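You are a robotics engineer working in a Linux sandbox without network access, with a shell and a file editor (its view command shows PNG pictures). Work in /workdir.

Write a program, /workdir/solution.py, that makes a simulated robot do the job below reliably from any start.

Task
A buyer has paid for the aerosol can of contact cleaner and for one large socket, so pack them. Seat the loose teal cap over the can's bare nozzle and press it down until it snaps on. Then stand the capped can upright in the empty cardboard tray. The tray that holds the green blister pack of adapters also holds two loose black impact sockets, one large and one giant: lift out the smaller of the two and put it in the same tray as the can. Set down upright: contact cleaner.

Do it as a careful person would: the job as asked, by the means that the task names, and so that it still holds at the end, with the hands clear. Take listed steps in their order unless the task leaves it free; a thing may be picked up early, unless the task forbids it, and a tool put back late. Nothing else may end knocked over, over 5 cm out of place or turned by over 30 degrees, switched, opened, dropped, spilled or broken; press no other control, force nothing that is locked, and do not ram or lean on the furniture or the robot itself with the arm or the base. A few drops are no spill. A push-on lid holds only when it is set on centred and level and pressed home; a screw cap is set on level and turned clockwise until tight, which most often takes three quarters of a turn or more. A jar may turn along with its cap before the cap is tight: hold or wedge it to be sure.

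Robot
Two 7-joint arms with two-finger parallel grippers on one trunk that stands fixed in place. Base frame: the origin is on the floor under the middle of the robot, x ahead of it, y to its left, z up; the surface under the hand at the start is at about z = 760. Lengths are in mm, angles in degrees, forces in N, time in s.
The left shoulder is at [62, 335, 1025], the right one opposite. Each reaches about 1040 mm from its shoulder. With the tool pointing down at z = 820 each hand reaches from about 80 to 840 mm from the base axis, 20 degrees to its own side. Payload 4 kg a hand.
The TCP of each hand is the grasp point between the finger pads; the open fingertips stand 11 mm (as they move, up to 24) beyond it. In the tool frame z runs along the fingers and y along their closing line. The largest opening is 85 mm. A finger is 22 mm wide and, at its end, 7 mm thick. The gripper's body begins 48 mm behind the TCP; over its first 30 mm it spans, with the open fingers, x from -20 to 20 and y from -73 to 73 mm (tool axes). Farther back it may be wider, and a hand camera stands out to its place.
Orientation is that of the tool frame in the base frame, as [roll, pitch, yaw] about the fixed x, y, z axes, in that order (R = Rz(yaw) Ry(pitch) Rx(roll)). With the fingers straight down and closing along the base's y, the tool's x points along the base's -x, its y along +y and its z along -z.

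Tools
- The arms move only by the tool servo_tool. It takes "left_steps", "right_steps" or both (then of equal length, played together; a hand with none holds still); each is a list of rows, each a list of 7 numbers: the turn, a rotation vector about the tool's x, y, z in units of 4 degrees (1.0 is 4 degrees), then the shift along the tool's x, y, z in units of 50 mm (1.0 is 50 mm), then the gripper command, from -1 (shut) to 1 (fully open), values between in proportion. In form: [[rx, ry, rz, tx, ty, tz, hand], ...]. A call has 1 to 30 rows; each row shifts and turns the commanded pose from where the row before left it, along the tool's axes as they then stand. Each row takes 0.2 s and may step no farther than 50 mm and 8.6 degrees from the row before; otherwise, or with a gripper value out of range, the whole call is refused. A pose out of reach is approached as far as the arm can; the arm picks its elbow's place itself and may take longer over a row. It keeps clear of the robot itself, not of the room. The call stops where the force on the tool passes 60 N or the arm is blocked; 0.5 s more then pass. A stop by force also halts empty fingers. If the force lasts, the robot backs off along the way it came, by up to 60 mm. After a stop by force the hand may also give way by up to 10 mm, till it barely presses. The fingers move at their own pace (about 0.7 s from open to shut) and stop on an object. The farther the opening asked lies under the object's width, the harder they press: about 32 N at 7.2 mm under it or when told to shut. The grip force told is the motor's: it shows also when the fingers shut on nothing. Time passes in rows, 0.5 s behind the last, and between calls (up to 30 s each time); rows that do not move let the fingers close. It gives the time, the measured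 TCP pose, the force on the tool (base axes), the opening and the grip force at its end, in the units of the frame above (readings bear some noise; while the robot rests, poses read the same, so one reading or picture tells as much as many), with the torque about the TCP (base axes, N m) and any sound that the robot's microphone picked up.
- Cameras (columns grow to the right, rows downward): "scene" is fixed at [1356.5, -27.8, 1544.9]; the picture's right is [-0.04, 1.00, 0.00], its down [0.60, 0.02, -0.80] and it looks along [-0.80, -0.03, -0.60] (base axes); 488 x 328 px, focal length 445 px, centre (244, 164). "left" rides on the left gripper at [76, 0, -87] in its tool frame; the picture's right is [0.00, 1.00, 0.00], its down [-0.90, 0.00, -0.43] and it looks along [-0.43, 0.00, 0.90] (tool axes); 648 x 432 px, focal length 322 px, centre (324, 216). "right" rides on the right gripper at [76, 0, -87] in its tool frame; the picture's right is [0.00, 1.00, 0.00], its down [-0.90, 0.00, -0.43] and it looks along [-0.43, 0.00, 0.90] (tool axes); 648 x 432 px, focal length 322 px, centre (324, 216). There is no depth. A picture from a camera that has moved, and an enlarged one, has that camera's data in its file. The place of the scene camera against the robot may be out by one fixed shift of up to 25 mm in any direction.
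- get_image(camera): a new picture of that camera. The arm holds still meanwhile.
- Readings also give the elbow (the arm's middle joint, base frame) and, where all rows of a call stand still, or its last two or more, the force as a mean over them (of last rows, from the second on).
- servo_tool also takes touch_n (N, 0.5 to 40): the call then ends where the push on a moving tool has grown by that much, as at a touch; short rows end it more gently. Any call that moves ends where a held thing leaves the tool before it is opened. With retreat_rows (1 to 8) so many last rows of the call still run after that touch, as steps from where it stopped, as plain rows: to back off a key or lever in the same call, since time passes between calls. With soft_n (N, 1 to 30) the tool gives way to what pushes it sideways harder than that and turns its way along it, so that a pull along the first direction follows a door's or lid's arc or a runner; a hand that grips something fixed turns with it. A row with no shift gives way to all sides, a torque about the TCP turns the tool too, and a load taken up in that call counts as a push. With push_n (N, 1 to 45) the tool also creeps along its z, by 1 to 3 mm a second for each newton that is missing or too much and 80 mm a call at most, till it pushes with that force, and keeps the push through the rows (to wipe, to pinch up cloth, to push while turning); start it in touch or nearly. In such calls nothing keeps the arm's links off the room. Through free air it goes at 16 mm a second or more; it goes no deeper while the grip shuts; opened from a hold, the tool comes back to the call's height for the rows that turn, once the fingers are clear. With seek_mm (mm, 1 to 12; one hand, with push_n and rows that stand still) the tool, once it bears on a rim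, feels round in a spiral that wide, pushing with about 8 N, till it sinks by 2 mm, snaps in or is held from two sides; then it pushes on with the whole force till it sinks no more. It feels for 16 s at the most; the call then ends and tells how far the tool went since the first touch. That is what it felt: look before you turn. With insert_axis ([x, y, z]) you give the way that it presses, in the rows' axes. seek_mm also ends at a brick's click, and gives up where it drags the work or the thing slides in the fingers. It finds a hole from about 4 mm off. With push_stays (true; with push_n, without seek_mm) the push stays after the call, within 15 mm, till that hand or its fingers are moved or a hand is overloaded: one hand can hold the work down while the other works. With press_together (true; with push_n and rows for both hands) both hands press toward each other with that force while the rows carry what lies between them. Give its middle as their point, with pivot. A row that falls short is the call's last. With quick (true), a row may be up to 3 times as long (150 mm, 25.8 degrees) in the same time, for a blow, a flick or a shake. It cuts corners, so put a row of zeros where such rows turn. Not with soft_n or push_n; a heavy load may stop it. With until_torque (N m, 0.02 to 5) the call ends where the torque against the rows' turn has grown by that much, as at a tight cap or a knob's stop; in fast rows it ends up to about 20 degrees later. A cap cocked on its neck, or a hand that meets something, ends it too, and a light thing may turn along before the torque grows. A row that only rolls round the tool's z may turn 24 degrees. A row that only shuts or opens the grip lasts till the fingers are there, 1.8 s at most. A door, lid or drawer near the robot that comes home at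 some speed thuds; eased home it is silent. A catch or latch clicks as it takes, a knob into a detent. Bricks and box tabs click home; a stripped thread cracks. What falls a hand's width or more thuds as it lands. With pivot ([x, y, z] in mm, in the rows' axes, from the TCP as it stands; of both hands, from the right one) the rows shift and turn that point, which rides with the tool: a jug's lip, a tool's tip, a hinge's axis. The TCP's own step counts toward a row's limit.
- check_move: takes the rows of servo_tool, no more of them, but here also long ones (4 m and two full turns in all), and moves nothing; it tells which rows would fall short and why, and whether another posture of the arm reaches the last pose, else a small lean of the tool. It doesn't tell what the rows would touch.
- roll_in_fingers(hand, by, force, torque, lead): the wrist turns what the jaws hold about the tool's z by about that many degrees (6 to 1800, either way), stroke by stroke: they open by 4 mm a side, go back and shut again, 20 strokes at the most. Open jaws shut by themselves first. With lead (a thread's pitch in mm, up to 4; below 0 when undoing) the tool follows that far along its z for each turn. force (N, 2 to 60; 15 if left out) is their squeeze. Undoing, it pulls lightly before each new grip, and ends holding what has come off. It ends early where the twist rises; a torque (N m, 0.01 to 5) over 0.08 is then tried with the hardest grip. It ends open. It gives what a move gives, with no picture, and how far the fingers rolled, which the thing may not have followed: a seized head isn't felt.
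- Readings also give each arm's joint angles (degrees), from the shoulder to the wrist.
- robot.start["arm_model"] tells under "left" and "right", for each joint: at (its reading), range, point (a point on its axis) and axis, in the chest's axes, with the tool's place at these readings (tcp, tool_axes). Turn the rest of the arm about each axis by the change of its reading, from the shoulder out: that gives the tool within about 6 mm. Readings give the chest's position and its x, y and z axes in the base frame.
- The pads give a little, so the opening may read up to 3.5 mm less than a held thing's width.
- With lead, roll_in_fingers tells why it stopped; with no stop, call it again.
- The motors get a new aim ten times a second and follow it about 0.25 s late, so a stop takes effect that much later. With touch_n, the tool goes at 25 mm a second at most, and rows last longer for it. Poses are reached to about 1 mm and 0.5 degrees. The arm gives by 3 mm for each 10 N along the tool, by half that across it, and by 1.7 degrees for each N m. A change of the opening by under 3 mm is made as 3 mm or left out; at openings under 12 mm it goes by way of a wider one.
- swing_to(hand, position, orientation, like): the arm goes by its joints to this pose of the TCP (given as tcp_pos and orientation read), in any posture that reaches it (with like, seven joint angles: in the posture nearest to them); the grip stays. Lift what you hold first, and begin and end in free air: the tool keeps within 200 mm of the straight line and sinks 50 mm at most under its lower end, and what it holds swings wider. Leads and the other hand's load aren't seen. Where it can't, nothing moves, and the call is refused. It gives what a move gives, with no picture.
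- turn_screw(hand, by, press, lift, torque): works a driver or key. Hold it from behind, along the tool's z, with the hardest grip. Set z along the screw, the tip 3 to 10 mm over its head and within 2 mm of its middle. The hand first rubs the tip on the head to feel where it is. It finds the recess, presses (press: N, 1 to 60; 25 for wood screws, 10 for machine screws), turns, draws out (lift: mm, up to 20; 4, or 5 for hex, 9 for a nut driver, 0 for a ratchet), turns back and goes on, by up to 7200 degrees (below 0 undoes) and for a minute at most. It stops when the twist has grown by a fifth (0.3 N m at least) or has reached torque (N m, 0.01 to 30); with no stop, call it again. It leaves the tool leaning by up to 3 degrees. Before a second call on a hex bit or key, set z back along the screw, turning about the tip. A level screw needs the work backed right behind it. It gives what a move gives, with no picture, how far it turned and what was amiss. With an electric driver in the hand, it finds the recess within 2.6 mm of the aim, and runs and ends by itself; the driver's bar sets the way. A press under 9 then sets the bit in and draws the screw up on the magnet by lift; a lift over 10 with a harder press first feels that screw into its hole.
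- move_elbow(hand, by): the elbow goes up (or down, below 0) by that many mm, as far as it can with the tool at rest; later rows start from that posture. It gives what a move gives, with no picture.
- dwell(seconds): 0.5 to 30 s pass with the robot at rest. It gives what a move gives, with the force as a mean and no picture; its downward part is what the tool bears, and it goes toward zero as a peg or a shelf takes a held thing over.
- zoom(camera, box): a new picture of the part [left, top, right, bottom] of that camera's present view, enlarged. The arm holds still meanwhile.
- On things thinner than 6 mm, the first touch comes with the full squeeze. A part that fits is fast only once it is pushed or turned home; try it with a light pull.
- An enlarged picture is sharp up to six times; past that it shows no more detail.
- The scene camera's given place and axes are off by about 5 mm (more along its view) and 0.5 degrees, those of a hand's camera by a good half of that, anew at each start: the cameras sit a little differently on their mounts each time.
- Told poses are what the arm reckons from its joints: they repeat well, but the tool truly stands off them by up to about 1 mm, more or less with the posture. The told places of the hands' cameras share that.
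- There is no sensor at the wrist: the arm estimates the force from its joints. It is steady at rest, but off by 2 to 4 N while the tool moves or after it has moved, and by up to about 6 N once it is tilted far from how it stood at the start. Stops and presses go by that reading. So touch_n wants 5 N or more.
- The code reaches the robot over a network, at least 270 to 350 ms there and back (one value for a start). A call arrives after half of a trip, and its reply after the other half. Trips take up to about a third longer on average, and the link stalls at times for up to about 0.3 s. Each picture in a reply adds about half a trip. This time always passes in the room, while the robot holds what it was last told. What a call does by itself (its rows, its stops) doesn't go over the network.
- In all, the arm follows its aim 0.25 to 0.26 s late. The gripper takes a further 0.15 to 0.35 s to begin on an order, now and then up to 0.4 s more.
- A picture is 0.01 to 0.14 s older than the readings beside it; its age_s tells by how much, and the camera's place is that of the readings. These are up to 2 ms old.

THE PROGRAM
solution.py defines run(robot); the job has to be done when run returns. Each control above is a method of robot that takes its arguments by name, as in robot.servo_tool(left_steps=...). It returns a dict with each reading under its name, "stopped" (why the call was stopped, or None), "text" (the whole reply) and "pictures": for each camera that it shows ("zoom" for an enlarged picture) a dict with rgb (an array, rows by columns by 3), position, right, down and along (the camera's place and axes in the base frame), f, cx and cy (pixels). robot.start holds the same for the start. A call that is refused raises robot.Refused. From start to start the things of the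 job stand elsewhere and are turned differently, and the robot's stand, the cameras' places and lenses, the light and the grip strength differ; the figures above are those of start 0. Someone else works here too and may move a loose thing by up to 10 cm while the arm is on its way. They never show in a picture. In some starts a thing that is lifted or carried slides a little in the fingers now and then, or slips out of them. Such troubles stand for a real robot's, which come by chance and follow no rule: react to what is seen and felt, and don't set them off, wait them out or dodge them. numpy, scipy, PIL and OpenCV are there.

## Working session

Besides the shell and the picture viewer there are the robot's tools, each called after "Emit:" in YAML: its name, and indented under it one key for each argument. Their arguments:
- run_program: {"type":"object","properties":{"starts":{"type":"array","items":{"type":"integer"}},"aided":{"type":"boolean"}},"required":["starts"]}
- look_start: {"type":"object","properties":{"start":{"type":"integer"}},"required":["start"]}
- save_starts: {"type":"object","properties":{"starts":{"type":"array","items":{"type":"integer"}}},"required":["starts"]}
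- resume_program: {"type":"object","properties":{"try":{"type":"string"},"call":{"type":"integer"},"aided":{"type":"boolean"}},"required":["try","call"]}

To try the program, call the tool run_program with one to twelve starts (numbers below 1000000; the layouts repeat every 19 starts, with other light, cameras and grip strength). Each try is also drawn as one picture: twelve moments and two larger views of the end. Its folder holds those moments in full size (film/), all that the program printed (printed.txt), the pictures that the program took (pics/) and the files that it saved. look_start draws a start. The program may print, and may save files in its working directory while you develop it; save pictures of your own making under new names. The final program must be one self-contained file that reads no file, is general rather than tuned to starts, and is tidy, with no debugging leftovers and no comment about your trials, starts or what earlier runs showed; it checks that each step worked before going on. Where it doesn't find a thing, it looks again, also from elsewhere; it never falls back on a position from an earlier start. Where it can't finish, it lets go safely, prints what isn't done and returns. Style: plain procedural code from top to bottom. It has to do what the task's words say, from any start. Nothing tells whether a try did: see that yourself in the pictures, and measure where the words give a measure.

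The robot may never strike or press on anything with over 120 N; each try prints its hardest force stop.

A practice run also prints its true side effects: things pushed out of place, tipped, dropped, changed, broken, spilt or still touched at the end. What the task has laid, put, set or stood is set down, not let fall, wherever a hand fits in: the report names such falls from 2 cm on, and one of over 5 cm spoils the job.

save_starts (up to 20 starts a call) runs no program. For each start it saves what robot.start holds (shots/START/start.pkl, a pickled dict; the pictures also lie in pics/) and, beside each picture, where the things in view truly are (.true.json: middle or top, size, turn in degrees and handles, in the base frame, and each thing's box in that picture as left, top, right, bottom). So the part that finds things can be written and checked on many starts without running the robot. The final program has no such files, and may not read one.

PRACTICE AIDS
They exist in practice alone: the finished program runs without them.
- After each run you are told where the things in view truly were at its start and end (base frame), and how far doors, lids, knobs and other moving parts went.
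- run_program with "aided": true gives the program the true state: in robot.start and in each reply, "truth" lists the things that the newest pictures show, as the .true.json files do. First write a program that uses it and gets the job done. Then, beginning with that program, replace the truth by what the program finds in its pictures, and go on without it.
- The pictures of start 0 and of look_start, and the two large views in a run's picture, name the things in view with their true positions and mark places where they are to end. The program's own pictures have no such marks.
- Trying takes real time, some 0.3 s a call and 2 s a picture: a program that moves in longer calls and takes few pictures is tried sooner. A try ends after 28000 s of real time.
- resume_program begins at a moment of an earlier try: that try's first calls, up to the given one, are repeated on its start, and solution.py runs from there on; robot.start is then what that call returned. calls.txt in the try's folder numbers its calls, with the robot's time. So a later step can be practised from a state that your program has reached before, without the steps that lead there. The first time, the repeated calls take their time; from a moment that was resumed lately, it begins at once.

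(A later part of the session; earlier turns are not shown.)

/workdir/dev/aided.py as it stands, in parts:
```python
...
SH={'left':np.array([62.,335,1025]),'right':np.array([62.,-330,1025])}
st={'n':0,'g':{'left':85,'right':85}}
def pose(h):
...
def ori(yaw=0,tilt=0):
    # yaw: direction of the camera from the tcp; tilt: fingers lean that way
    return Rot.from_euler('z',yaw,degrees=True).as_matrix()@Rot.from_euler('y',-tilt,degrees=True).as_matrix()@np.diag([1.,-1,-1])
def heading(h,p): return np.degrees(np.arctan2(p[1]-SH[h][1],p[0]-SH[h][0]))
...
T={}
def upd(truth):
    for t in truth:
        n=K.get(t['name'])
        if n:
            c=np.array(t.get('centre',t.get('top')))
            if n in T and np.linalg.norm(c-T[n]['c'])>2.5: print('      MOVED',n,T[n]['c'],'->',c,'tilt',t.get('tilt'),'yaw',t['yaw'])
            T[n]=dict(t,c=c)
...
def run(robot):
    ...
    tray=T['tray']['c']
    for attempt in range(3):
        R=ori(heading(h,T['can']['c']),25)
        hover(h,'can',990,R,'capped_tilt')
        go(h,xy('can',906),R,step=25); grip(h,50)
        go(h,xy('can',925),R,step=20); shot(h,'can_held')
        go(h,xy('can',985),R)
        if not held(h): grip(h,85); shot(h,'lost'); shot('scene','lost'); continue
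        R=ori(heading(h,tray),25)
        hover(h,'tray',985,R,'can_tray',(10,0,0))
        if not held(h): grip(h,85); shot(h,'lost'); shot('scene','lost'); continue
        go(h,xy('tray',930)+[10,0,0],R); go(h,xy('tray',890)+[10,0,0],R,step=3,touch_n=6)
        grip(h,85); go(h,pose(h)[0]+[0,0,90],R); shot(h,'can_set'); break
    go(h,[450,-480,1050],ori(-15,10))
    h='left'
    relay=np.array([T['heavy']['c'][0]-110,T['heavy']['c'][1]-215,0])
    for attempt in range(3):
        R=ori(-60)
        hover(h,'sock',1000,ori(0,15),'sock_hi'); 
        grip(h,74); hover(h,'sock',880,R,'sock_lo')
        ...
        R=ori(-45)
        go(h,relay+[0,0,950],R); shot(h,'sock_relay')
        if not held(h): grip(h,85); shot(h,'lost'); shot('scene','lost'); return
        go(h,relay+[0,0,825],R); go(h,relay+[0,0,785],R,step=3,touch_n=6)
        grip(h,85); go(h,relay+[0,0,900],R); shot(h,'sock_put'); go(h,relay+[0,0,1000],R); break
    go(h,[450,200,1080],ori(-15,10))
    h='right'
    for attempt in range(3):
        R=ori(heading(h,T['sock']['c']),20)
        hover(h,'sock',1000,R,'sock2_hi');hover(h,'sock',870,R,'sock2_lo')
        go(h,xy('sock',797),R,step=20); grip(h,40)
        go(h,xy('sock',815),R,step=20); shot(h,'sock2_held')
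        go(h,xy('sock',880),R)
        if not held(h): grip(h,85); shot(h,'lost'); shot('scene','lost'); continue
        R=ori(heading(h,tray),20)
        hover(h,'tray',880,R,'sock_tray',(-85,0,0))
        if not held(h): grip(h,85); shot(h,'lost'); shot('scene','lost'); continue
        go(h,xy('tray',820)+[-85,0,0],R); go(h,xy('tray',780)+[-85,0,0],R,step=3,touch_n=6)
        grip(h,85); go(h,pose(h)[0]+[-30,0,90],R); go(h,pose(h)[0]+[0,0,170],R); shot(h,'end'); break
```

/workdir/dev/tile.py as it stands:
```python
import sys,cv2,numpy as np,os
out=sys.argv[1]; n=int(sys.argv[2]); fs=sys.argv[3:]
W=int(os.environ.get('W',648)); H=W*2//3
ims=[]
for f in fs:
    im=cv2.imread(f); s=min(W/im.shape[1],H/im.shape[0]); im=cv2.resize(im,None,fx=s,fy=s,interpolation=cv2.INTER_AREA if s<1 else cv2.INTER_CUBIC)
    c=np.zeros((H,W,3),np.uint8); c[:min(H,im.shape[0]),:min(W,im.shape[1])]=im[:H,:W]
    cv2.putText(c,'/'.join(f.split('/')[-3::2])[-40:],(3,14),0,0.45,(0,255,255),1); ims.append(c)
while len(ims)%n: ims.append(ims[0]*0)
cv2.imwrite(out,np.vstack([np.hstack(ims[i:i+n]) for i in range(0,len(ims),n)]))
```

Emit:
run_program:
  starts: [0,1]
  aided: true

```text
start 0: the program ran to its end; ended at 134 s after 76 calls; force stops 0; side effects: none; picture: runs/005_start0/film.png
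truly, at the start (base frame, mm): contact cleaner can middle [451.0, -196.0, 841.0], turned 96.0 degrees; sold tray top [800.0, -310.0, 764.0], turned -90.0 degrees; large impact socket middle [637.0, 275.0, 792.0], turned -52.0 degrees; impact socket middle [570.0, 55.0, 796.0], turned -4.0 degrees; sliding t-bar middle [604.0, 184.0, 838.0], turned 175.0 degrees; lid middle [510.0, -300.0, 783.0], turned -90.0 degrees; sliding head middle [617.0, 183.0, 838.0], slid to 0.0 (shut -171.0, open 197.0); impact socket middle [480.0, 36.0, 794.0], turned -34.0 degrees; socket middle [537.0, 130.0, 796.0], turned -86.0 degrees; impact socket middle [597.0, 116.0, 795.0], turned -17.0 degrees; socket middle [468.0, 111.0, 794.0], turned -21.0 degrees; drive adapter middle [687.0, 151.0, 827.0], turned -6.0 degrees; impact socket middle [663.0, 24.0, 794.0], turned -57.0 degrees; heavy socket tray middle [601.0, 68.0, 790.0], turned -90.0 degrees; impact socket middle [687.0, 86.0, 794.0], turned -26.0 degrees; impact socket middle [648.0, 136.0, 790.0], turned -59.0 degrees
truly, at the end (base frame, mm): contact cleaner can middle [810.0, -310.0, 844.0], turned 78.0 degrees; large impact socket middle [715.0, -310.0, 792.0], turned -70.0 degrees; lid middle [810.0, -310.0, 916.0], turned -32.0 degrees; sliding t-bar middle [604.0, 184.0, 838.0], turned 175.0 degrees; sliding head middle [617.0, 183.0, 838.0], slid to 0.0 (shut -171.0, open 197.0); socket middle [468.0, 111.0, 794.0], turned -21.0 degrees; socket middle [537.0, 130.0, 796.0], turned -86.0 degrees; sold tray middle [800.0, -310.0, 787.0], turned -90.0 degrees; giant impact socket middle [561.0, 314.0, 806.0], turned -122.0 degrees; impact socket middle [480.0, 36.0, 794.0], turned -34.0 degrees; impact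 socket middle [597.0, 116.0, 795.0], turned -17.0 degrees; impact socket middle [570.0, 55.0, 796.0], turned -4.0 degrees; drive adapter middle [687.0, 151.0, 827.0], turned -6.0 degrees; impact socket middle [648.0, 136.0, 790.0], turned -59.0 degrees; heavy socket tray middle [601.0, 68.0, 790.0], turned -90.0 degrees; impact socket tray middle [619.0, 348.0, 804.0], turned -90.0 degrees
truly, parts that move: sliding head slides from -171 (shut) to 197 (open) mm: 0 at the start, 0 to 0 on the way, 0 at the end
75  
      MOVED sock [ 492. -147.  931.] -> [ 491. -147.  788.] tilt 0 yaw -39.0
go left [ 491. -147. 1000.]   t 104.7 [491.3, -147.2, 999.6] F [-0.1, -0.7, -1.7] gap 85.2 0.0 J [ 44  53 -16  34  13  95  -7] el 1281  
go left [ 450.  200. 1080.]   t 107.6 [450.4, 200.3, 1079.5] F [-0.3, 0.5, 0.0] gap 85.2 0.1 J [11  7 -8 94  2 69 -5] el 1442  
go right [ 491. -147. 1000.]   t 110.4 [491.5, -146.8, 1000.7] F [-0.1, -1.2, 1.0] gap 85.2 0.0 J [ 12  12 -14 106   5  42  -5] el 1435  
go right [ 491. -147.  870.]   t 112.8 [491.1, -146.7, 869.5] F [1.1, 0.0, 0.2] gap 85.2 0.1 J [ 16  24  -9 118  11  18 -10] el 1407  
go right [ 491. -147.  797.]   t 115.2 [490.9, -148.0, 796.8] F [0.5, 0.3, -0.3] gap 85.2 0.0 J [ 21  34  -2 122  14   4 -13] el 1375  
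grip right 40   t 117.4 [490.8, -147.6, 797.8] F [-0.7, 0.8, 2.0] gap 60.0 32.3 J [ 21  34  -2 122  13   4 -13] el 1374  
go right [ 491. -147.  815.]   t 118.5 [490.8, -147.7, 813.4] F [0.6, 0.8, -7.3] gap 60.0 31.7 J [ 20  32  -4 121  13   7 -12] el 1384  
      MOVED sock [ 491. -147.  788.] -> [ 491. -147.  804.] tilt 0 yaw -39.0
go right [ 491. -147.  880.]   t 120.2 [491.0, -146.6, 880.5] F [0.1, 0.3, -8.5] gap 60.0 31.7 J [ 16  23  -9 117  11  20 -10] el 1412  
go right [ 715. -310.  880.]   t 122.7 [715.0, -310.3, 880.2] F [-0.1, -0.9, -8.7] gap 59.6 31.8 J [-1 42 -5 80  6 37 -4] el 1337  
      MOVED sock [ 491. -147.  804.] -> [ 715. -310.  869.] tilt 1 yaw -64.0
      MOVED tray [ 800. -310.  764.] -> [ 800. -310.  787.] tilt 0 yaw -90.0
go right [ 715. -310.  820.]   t 125.2 [714.0, -309.9, 821.4] F [0.7, -0.9, -8.3] gap 59.6 32.1 J [-1 47 -4 82  6 31 -5] el 1312  
go right [ 715. -310.  780.]   t 127.8 [714.8, -310.3, 806.5] F [0.4, -0.1, -5.6] gap 58.8 31.8 J [-1 48 -4 83  6 29 -5] el 1303 stopped in row 8 (right hand): the force on the tool changed by as much as was asked; the commanded pose now l 
grip right 85   t 129.4 [714.8, -310.4, 806.6] F [0.2, 0.4, 0.6] gap 85.2 0.1 J [-1 48 -4 83  6 29 -5] el 1303  
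go right [ 684.8 -310.4  896.6]   t 131.7 [684.5, -309.7, 895.9] F [0.1, -1.5, -0.4] gap 85.2 0.0 J [-1 38 -5 86  5 37 -4] el 1358  
go right [ 684.5 -309.7 1065.9]   t 133.6 [684.8, -309.6, 1064.8] F [1.3, 0.0, -0.8] gap 85.2 0.0 J [-1 30 -6 67  4 64 -3] el 1391  
      MOVED tray [ 800. -310.  787.] -> [ 800. -310.  764.] tilt None yaw -90.0
      MOVED sock [ 715. -310.  869.] -> [ 715. -310.  792.] tilt 0 yaw -70.0
      MOVED tray [ 800. -310.  764.] -> [ 800. -310.  787.] tilt 0 yaw -90.0

start 1: the program ran to its end; ended at 134 s after 76 calls; force stops 0; side effects: none; picture: runs/005_start1/film.png
truly, at the start (base frame, mm): contact cleaner can middle [457.0, -213.0, 841.0], turned -17.0 degrees; sold tray top [750.0, -310.0, 764.0], turned -90.0 degrees; large impact socket middle [587.0, 275.0, 792.0], turned -52.0 degrees; impact socket middle [520.0, 55.0, 796.0], turned -4.0 degrees; impact socket middle [613.0, 24.0, 794.0], turned -57.0 degrees; sliding head middle [567.0, 183.0, 838.0], slid to 0.0 (shut -171.0, open 197.0); sliding t-bar middle [554.0, 184.0, 838.0], turned 175.0 degrees; impact socket middle [547.0, 116.0, 795.0], turned -17.0 degrees; drive adapter middle [637.0, 151.0, 827.0], turned -6.0 degrees; impact socket middle [430.0, 36.0, 794.0], turned -34.0 degrees; impact socket middle [637.0, 86.0, 794.0], turned -26.0 degrees; socket middle [487.0, 130.0, 796.0], turned -86.0 degrees; heavy socket tray middle [551.0, 69.0, 790.0], turned -90.0 degrees; impact socket middle [598.0, 136.0, 790.0], turned -59.0 degrees; impact socket middle [699.0, 13.0, 794.0], turned -71.0 degrees; socket middle [418.0, 111.0, 794.0], turned -21.0 degrees
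truly, at the end (base frame, mm): contact cleaner can middle [759.0, -311.0, 844.0], turned -32.0 degrees; large impact socket middle [663.0, -311.0, 792.0], turned -66.0 degrees; lid middle [758.0, -311.0, 916.0], turned -1.0 degrees; sliding t-bar middle [554.0, 184.0, 838.0], turned 175.0 degrees; sliding head middle [567.0, 183.0, 838.0], slid to 0.0 (shut -171.0, open 197.0); socket middle [487.0, 130.0, 796.0], turned -86.0 degrees; socket middle [418.0, 111.0, 794.0], turned -21.0 degrees; giant impact socket middle [511.0, 314.0, 806.0], turned -122.0 degrees; impact socket middle [547.0, 116.0, 795.0], turned -17.0 degrees; sold tray middle [750.0, -310.0, 787.0], turned -90.0 degrees; drive adapter middle [637.0, 151.0, 827.0], turned -6.0 degrees; impact socket middle [520.0, 55.0, 796.0], turned -4.0 degrees; impact socket middle [430.0, 36.0, 794.0], turned -34.0 degrees; impact socket middle [598.0, 136.0, 790.0], turned -59.0 degrees; impact socket tray middle [569.0, 349.0, 804.0], turned -90.0 degrees; extension bar middle [594.0, 172.0, 774.0], turned 178.0 degrees
truly, parts that move: sliding head slides from -171 (shut) to 197 (open) mm: 0 at the start, 0 to 0 on the way, 0 at the end
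 
      MOVED sock [ 442. -147.  932.] -> [ 442. -146.  788.] tilt 0 yaw -37.0
go left [ 441. -146. 1000.]   t 103.8 [440.9, -146.9, 999.7] F [-0.3, -1.7, 0.6] gap 85.2 0.1 J [ 45  46 -18  47  13  88 -13] el 1319  
go left [ 450.  200. 1080.]   t 107.2 [450.0, 199.2, 1079.7] F [-0.3, -2.3, 0.0] gap 85.2 0.0 J [11  7 -9 94  2 70 -5] el 1442  
go right [ 442. -146. 1000.]   t 110.6 [441.8, -146.7, 1000.2] F [0.9, -0.2, -0.8] gap 84.8 0.0 J [ 11   6 -16 113   3  41  -2] el 1442  
go right [ 442. -146.  870.]   t 112.8 [442.1, -146.1, 870.0] F [0.9, -0.3, -1.4] gap 84.8 0.0 J [ 18  20  -9 125  13  15 -12] el 1420  
go right [ 442. -146.  797.]   t 115.0 [443.1, -146.3, 797.1] F [0.2, -0.7, -0.5] gap 84.8 0.0 J [ 26  31   1 130  15  -2 -15] el 1385  
grip right 40   t 116.8 [442.8, -146.1, 797.4] F [0.0, -0.3, 0.2] gap 60.0 38.6 J [ 26  31   1 130  15  -2 -15] el 1385  
go right [ 442. -146.  815.]   t 118.6 [441.6, -145.3, 814.5] F [0.0, -0.7, -8.8] gap 60.0 38.8 J [ 24  28  -2 130  15   2 -14] el 1395  
      MOVED sock [ 442. -146.  788.] -> [ 441. -145.  805.] tilt 0 yaw -36.0
go right [ 441. -145.  880.]   t 120.4 [440.7, -144.8, 880.1] F [-0.3, 0.1, -9.8] gap 59.5 38.7 J [ 18  19 -10 125  12  17 -12] el 1423  
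go right [ 665. -310.  880.]   t 122.7 [666.2, -309.9, 879.5] F [0.0, -1.3, -8.3] gap 59.5 39.1 J [-2 37 -5 91  6 32 -6] el 1361  
      MOVED sock [ 441. -145.  805.] -> [ 664. -310.  868.] tilt 1 yaw -66.0
      MOVED tray [ 750. -310.  764.] -> [ 750. -310.  787.] tilt 0 yaw -90.0
go right [ 665. -310.  820.]   t 125.3 [664.4, -309.6, 820.2] F [1.3, -0.1, -8.8] gap 59.5 39.2 J [-1 42 -4 94  7 24 -6] el 1336  
go right [ 665. -310.  780.]   t 127.8 [664.2, -310.9, 803.4] F [0.8, 0.6, -4.8] gap 59.5 38.6 J [-1 44 -4 94  7 22 -6] el 1328 stopped in row 8 (right hand): the force on the tool changed by as much as was asked; the commanded pose now l 
grip right 85   t 129.4 [665.0, -309.9, 803.5] F [0.1, 0.4, 0.4] gap 85.2 0.1 J [-1 44 -4 94  7 22 -6] el 1328  
go right [ 635.  -309.9  893.5]   t 131.7 [634.5, -309.9, 892.8] F [0.7, -0.5, 0.0] gap 85.2 0.1 J [-2 33 -6 96  6 32 -5] el 1379  
go right [ 634.5 -309.9 1062.8]   t 133.6 [634.1, -309.1, 1063.1] F [0.9, -0.9, -0.9] gap 85.2 0.1 J [-2 23 -6 78  4 59 -3] el 1413  
      MOVED tray [ 750. -310.  787.] -> [ 750. -310.  764.] tilt None yaw -90.0
      MOVED sock [ 664. -310.  868.] -> [ 663. -311.  792.] tilt 0 yaw -66.0
      MOVED tray [ 750. -310.  764.] -> [ 750. -310.  787.] tilt 0 yaw -90.0
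```

```bash
cd /workdir; cut -c1-190 runs/005_start0/printed.txt; python3 dev/tile.py dev/t.png 4 $(ls runs/005_start0/pics/*.png | grep -v /000_)
```

```text
swing left 8.7 [520.0, 290.0, 1099.6] [-2.3, 3.6, -9.8, 98.3, 4.9, 53.5, -9.3] [84.9, 337.0, 1445.0] None
swing right 17.2 [499.8, -280.4, 1099.7] [2.8, 0.9, -6.1, 101.1, 4.7, 53.3, -10.8] [65.9, -335.0, 1446.0] None
go right [ 720. -300. 1100.]   t 20.5 [720.7, -300.3, 1099.4] F [-0.4, -0.2, -0.8] gap 85.2 0.2 J [ 1 31 -4 60  4 64 -5] el 1385  
      MOVED tray [ 800. -310.  764.] -> [ 800. -310.  787.] tilt 0 yaw -90.0
go right [ 510. -300.  980.]   t 23.7 [509.5, -299.2, 979.9] F [0.7, -0.5, -0.2] gap 85.2 0.1 J [ 10  22   9  91  -4  67 -61] el 1413  
      MOVED tray [ 800. -310.  787.] -> [ 800. -310.  764.] tilt None yaw -90.0
      MOVED tray [ 800. -310.  764.] -> [ 800. -310.  787.] tilt 0 yaw -90.0
go right [ 510. -300.  850.]   t 25.9 [510.3, -300.9, 849.7] F [0.6, -0.1, -0.9] gap 85.2 0.0 J [  9  33   8 102  -6  46 -58] el 1378  
      MOVED tray [ 800. -310.  787.] -> [ 800. -310.  764.] tilt None yaw -90.0
      MOVED tray [ 800. -310.  764.] -> [ 800. -310.  787.] tilt 0 yaw -90.0
go right [ 510. -300.  797.]   t 27.9 [510.5, -300.4, 797.1] F [0.6, -0.2, -0.2] gap 85.2 0.1 J [  9  38   7 105  -7  38 -57] el 1356  
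grip right 60   t 30.1 [510.4, -300.3, 797.6] F [0.5, -0.1, 0.0] gap 62.4 7.4 J [  9  38   7 105  -7  38 -58] el 1356  
go right [ 510. -300.  815.]   t 31.2 [509.3, -299.4, 815.2] F [1.4, 0.8, -0.2] gap 62.4 7.6 J [  9  36   8 104  -7  41 -58] el 1364  
      MOVED tray [ 800. -310.  787.] -> [ 800. -310.  764.] tilt None yaw -90.0
      MOVED lid [ 510. -300.  783.] -> [ 509. -299.  800.] tilt 1 yaw -91.0
      MOVED tray [ 800. -310.  764.] -> [ 800. -310.  787.] tilt 0 yaw -90.0
go right [ 509. -299.  985.]   t 33.7 [509.2, -299.3, 985.4] F [0.1, 0.3, -0.6] gap 62.0 6.3 J [ 11  22  10  90  -4  68 -60] el 1414  
go right [ 408.5 -210.7  985. ]   t 36.6 [408.4, -210.6, 983.8] F [1.1, 0.7, -0.9] gap 62.0 7.0 J [ 12  13  -9 104   2  63  -2] el 1436  
      MOVED tray [ 800. -310.  787.] -> [ 800. -310.  764.] tilt None yaw -90.0
      MOVED lid [ 509. -299.  800.] -> [ 408. -211.  963.] tilt 1 yaw -15.0
go right [ 451. -196.  975.]   t 38.5 [451.1, -196.2, 975.1] F [0.4, -0.1, -0.6] gap 62.0 6.8 J [12 19 -8 98  3 64 -2] el 1423  
      MOVED lid [ 408. -211.  963.] -> [ 450. -196.  954.] tilt 1 yaw -15.0
off [ 1.1 -0.2  0. ]
go right [ 452.1 -196.2  942. ]   t 40.3 [452.3, -196.1, 941.8] F [0.3, -0.2, -0.5] gap 64.4 12.9 J [ 13  21  -8 101   4  58  -3] el 1418  
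grip right 56   t 41.6 [452.2, -196.1, 941.8] F [0.1, -0.2, -0.5] gap 64.8 31.2 J [ 13  21  -8 101   4  58  -3] el 1418  
go right [ 452.1 -196.2  915. ]   t 45.5 [453.0, -195.8, 929.1] F [-1.5, -0.5, 2.0] gap 64.8 31.0 J [ 13  22  -8 102   4  56  -3] el 1415 stopped in row 14 (right hand): the force on the too
grip right 85   t 47.0 [451.9, -195.6, 928.1] F [-0.5, -0.6, -0.2] gap 84.8 0.0 J [ 13  22  -8 103   4  55  -3] el 1415  
go right [ 451. -196. 1000.]   t 48.3 [450.9, -197.1, 1001.1] F [-0.5, 0.1, -0.9] gap 84.8 0.0 J [12 17 -8 95  3 68 -2] el 1427  
      MOVED lid [ 450. -196.  954.] -> [ 450. -197.  913.] tilt 0 yaw -15.0
go right [ 450. -197.  990.]   t 50.5 [450.7, -196.2, 989.6] F [0.2, -0.3, 0.1] gap 84.8 0.1 J [ 10   3  -9 121   0  31   0] el 1445  
go right [ 450. -197.  906.]   t 52.7 [449.4, -197.6, 906.1] F [-0.9, 0.3, 0.5] gap 84.8 0.1 J [ 14  12  -6 130   7  12  -6] el 1436  
grip right 50   t 54.2 [449.5, -197.3, 906.1] F [-0.3, 0.7, 0.5] gap 65.6 32.2 J [ 14  12  -6 130   7  12  -7] el 1435  
go right [ 450. -197.  925.]   t 55.3 [449.5, -196.8, 925.2] F [0.3, -0.3, -4.2] gap 65.6 32.0 J [ 13  10  -7 128   5  17  -5] el 1439  
      MOVED can [ 450. -197.  841.] -> [ 450. -197.  860.] tilt 0 yaw 95.0
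      MOVED lid [ 450. -197.  913.] -> [ 450. -197.  932.] tilt 0 yaw -15.0
go right [ 450. -197.  985.]   t 57.2 [450.9, -197.0, 984.2] F [0.6, -0.3, -3.3] gap 65.6 32.0 J [ 10   4  -9 121   2  30  -1] el 1445  
go right [ 810. -310.  985.]   t 60.8 [810.3, -309.1, 986.2] F [-0.4, -0.5, -3.0] gap 65.6 31.6 J [ 2 47  0 52 -1 56  1] el 1312  
      MOVED can [ 450. -197.  860.] -> [ 812. -308.  921.] tilt 1 yaw 78.0
      MOVED lid [ 450. -197.  932.] -> [ 811. -309.  993.] tilt 1 yaw -32.0
      MOVED tray [ 800. -310.  764.] -> [ 800. -310.  787.] tilt 0 yaw -90.0
go right [ 810. -310.  930.]   t 62.8 [810.0, -310.0, 929.7] F [1.3, -0.1, -3.3] gap 65.6 31.8 J [ 2 49  1 57 -1 49  0] el 1299  
go right [ 810. -310.  890.]   t 65.7 [810.0, -310.0, 909.2] F [-0.5, -0.6, -1.6] gap 65.6 31.7 J [ 2 50  1 59 -1 46  0] el 1293 stopped in row 10 (right hand): the force on the tool changed
grip right 85   t 67.9 [809.8, -310.1, 908.1] F [0.4, -0.5, -0.1] gap 85.2 0.0 J [ 2 50  1 59 -1 46  0] el 1293  
go right [ 809.8 -310.1  998.1]   t 69.3 [808.9, -310.1, 997.5] F [1.1, -0.3, -0.5] gap 85.2 0.0 J [ 2 47  1 50 -1 59  0] el 1314  
      MOVED can [ 812. -308.  921.] -> [ 810. -310.  844.] tilt 0 yaw 78.0
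      MOVED tray [ 800. -310.  787.] -> [ 800. -310.  764.] tilt None yaw -90.0
      MOVED lid [ 811. -309.  993.] -> [ 810. -310.  916.] tilt 0 yaw -32.0
      MOVED tray [ 800. -310.  764.] -> [ 800. -310.  787.] tilt 0 yaw -90.0
go right [ 450. -480. 1050.]   t 73.7 [452.0, -482.3, 1048.6] F [1.2, 0.5, -0.8] gap 85.2 0.1 J [-17   9   6  97  -3  64  10] el 1439  
go left [ 637.  275. 1000.]   t 76.2 [636.5, 275.4, 1001.4] F [-0.7, -1.1, -0.2] gap 85.2 0.0 J [  1  29  -9  79   7  58 -11] el 1394  
      MOVED tray [ 800. -310.  787.] -> [ 800. -310.  764.] tilt None yaw -90.0
grip left 74   t 79.0 [636.6, 275.3, 1000.1] F [-0.8, -1.3, -0.1] gap 74.4 0.1 J [  1  29  -9  79   7  58 -11] el 1393  
go left [637. 275. 880.]   t 81.5 [637.2, 274.6, 880.0] F [-0.6, -0.5, -0.3] gap 74.4 0.0 J [ -5  47 -21  70  17  67  43] el 1314  
go left [637. 275. 808.]   t 85.9 [637.5, 275.6, 807.8] F [-0.7, -0.5, -0.5] gap 74.4 0.1 J [ -5  52 -20  74  18  57  42] el 1286  
grip left 40   t 87.5 [636.5, 274.9, 809.2] F [-2.5, -1.1, 1.5] gap 57.6 31.9 J [ -5  52 -20  74  18  57  42] el 1288  
go left [637. 275. 830.]   t 88.8 [637.7, 276.0, 828.4] F [0.0, -0.2, -8.1] gap 57.6 32.2 J [ -5  50 -20  74  18  59  43] el 1296  
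      MOVED sock [637. 275. 792.] -> [638. 276. 810.] tilt 0 yaw -54.0
go left [638. 276. 950.]   t 91.0 [637.5, 274.8, 951.0] F [0.5, 0.0, -8.1] gap 57.6 31.6 J [ -5  43 -22  63  15  76  45] el 1333  
go left [ 491. -147.  950.]   t 94.3 [492.7, -147.3, 949.7] F [1.4, 0.4, -8.2] gap 57.6 31.3 J [ 42  53 -17  42  14  86  -9] el 1278  
      MOVED sock [638. 276. 810.] -> [ 492. -147.  931.] tilt 0 yaw -39.0
go left [ 491. -147.  825.]   t 96.5 [490.7, -146.6, 824.8] F [0.4, -0.2, -7.2] gap 57.6 31.7 J [ 41  58 -16  55  14  68 -10] el 1249  
go left [ 491. -147.  785.]   t 99.2 [490.4, -146.6, 806.4] F [0.3, 0.7, -4.4] gap 57.6 31.7 J [ 42  59 -16  56  15  66 -11] el 1241 stopped in row 9 (left hand): the force on the tool chang
grip left 85   t 100.9 [490.4, -146.7, 806.5] F [0.9, 0.4, -0.8] gap 84.8 0.0 J [ 42  59 -16  56  15  66 -11] el 1241  
go left [ 491. -147.  900.]   t 102.3 [489.9, -146.4, 900.4] F [0.4, -0.3, -0.9] gap 85.2 0.1 J [ 42  54 -16  50  13  78 -10] el 1275  
      MOVED sock [ 492. -147.  931.] -> [ 491. -147.  788.] tilt 0 yaw -39.0
go left [ 491. -147. 1000.]   t 104.7 [491.3, -147.2, 999.6] F [-0.1, -0.7, -1.7] gap 85.2 0.0 J [ 44  53 -16  34  13  95  -7] el 1281  
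go left [ 450.  200. 1080.]   t 107.6 [450.4, 200.3, 1079.5] F [-0.3, 0.5, 0.0] gap 85.2 0.1 J [11  7 -8 94  2 69 -5] el 1442  
go right [ 491. -147. 1000.]   t 110.4 [491.5, -146.8, 1000.7] F [-0.1, -1.2, 1.0] gap 85.2 0.0 J [ 12  12 -14 106   5  42  -5] el 1435  
go right [ 491. -147.  870.]   t 112.8 [491.1, -146.7, 869.5] F [1.1, 0.0, 0.2] gap 85.2 0.1 J [ 16  24  -9 118  11  18 -10] el 1407  
go right [ 491. -147.  797.]   t 115.2 [490.9, -148.0, 796.8] F [0.5, 0.3, -0.3] gap 85.2 0.0 J [ 21  34  -2 122  14   4 -13] el 1375  
grip right 40   t 117.4 [490.8, -147.6, 797.8] F [-0.7, 0.8, 2.0] gap 60.0 32.3 J [ 21  34  -2 122  13   4 -13] el 1374  
go right [ 491. -147.  815.]   t 118.5 [490.8, -147.7, 813.4] F [0.6, 0.8, -7.3] gap 60.0 31.7 J [ 20  32  -4 121  13   7 -12] el 1384  
      MOVED sock [ 491. -147.  788.] -> [ 491. -147.  804.] tilt 0 yaw -39.0
go right [ 491. -147.  880.]   t 120.2 [491.0, -146.6, 880.5] F [0.1, 0.3, -8.5] gap 60.0 31.7 J [ 16  23  -9 117  11  20 -10] el 1412  
go right [ 715. -310.  880.]   t 122.7 [715.0, -310.3, 880.2] F [-0.1, -0.9, -8.7] gap 59.6 31.8 J [-1 42 -5 80  6 37 -4] el 1337  
      MOVED sock [ 491. -147.  804.] -> [ 715. -310.  869.] tilt 1 yaw -64.0
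      MOVED tray [ 800. -310.  764.] -> [ 800. -310.  787.] tilt 0 yaw -90.0
go right [ 715. -310.  820.]   t 125.2 [714.0, -309.9, 821.4] F [0.7, -0.9, -8.3] gap 59.6 32.1 J [-1 47 -4 82  6 31 -5] el 1312  
go right [ 715. -310.  780.]   t 127.8 [714.8, -310.3, 806.5] F [0.4, -0.1, -5.6] gap 58.8 31.8 J [-1 48 -4 83  6 29 -5] el 1303 stopped in row 8 (right hand): the force on the tool changed 
grip right 85   t 129.4 [714.8, -310.4, 806.6] F [0.2, 0.4, 0.6] gap 85.2 0.1 J [-1 48 -4 83  6 29 -5] el 1303  
go right [ 684.8 -310.4  896.6]   t 131.7 [684.5, -309.7, 895.9] F [0.1, -1.5, -0.4] gap 85.2 0.0 J [-1 38 -5 86  5 37 -4] el 1358  
go right [ 684.5 -309.7 1065.9]   t 133.6 [684.8, -309.6, 1064.8] F [1.3, 0.0, -0.8] gap 85.2 0.0 J [-1 30 -6 67  4 64 -3] el 1391  
      MOVED tray [ 800. -310.  787.] -> [ 800. -310.  764.] tilt None yaw -90.0
      MOVED sock [ 715. -310.  869.] -> [ 715. -310.  792.] tilt 0 yaw -70.0
      MOVED tray [ 800. -310.  764.] -> [ 800. -310.  787.] tilt 0 yaw -90.0
```

View /workdir/dev/t.png

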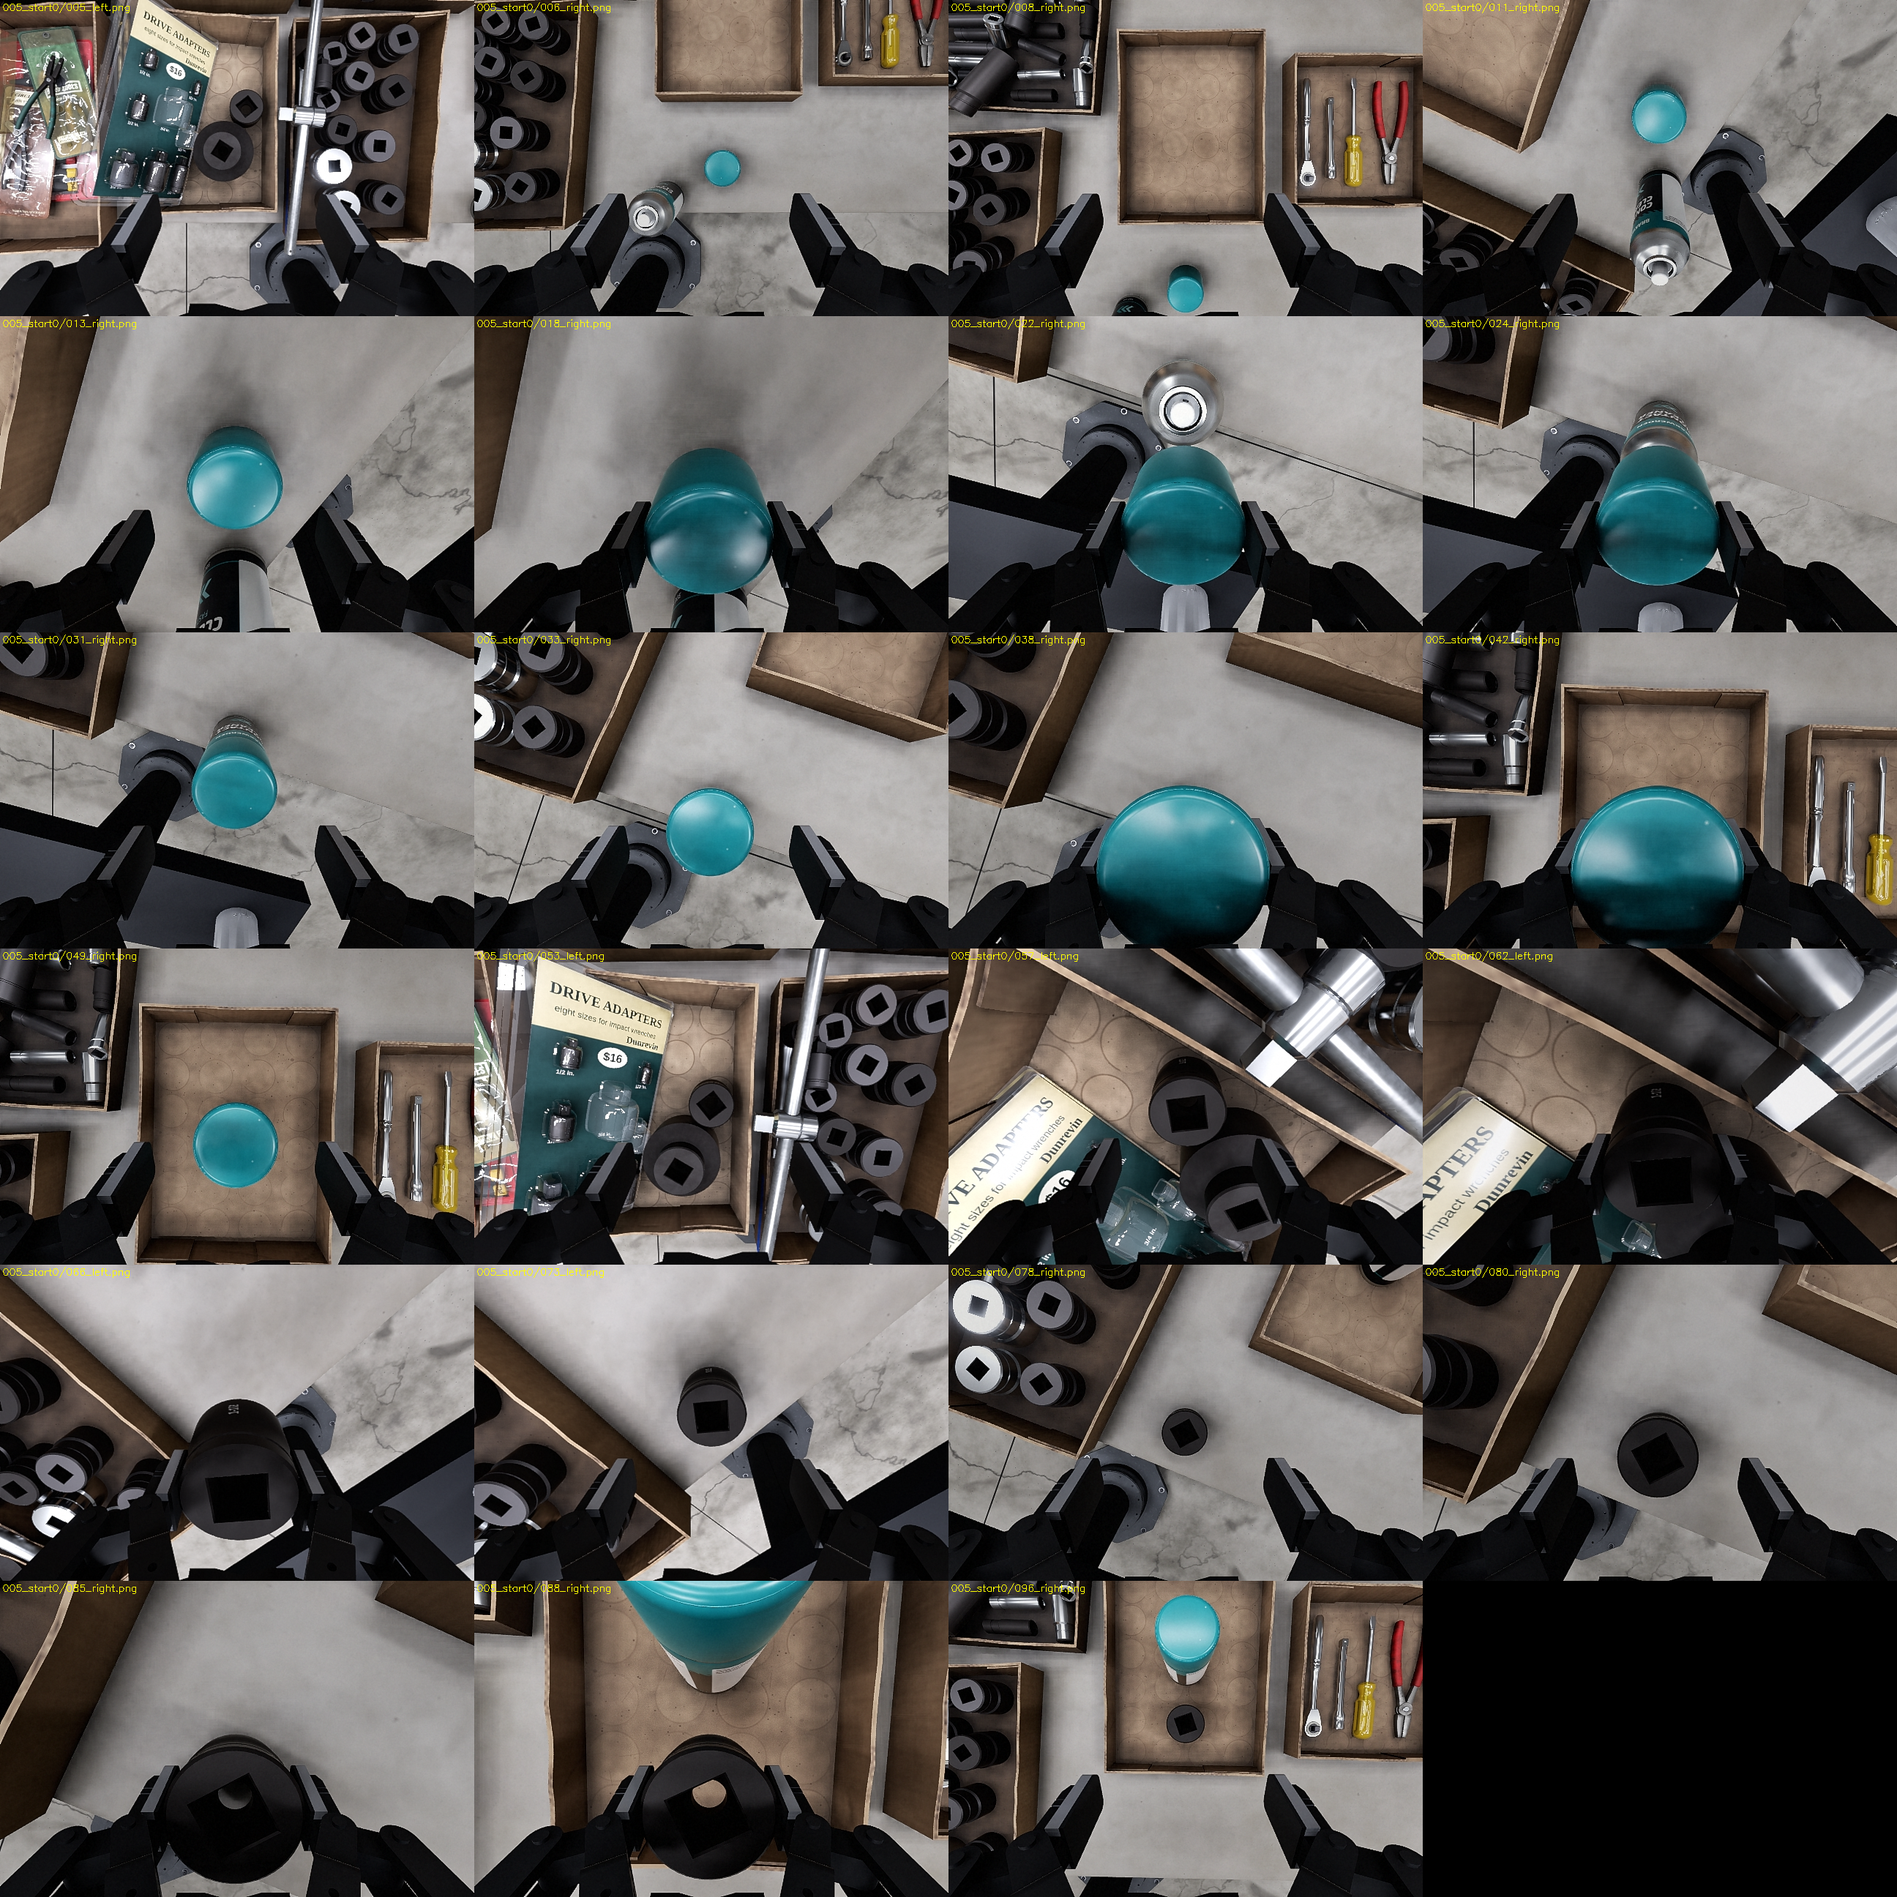

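```bash
cd /workdir; python3 - <<'E'
s=open('dev/aided.py').read()
s=s.replace("st={'n':0,","LOG=open('log.txt','w')\nimport builtins\ndef print(*a,**k): builtins.print(*a,**k,file=LOG,flush=True)\nst={'n':0,")
s=s.replace("if n in T and np.linalg.norm(c-T[n]['c'])>2.5: print(","if n=='tray': c[2]=764\n            if n in T and np.linalg.norm(c-T[n]['c'])>2.5: print(")
s=s.replace("R=ori(heading(h,T['sock']['c']),20)","R=ori(heading(h,T['sock']['c']),25)").replace("R=ori(heading(h,tray),20)","R=ori(heading(h,tray),25)")
s=s.replace("(10,0,0)","(20,0,0)").replace("[10,0,0]","[20,0,0]")
open('dev/aided.py','w').write(s)
E
cp dev/aided.py solution.py
```

```text
(no output)
```

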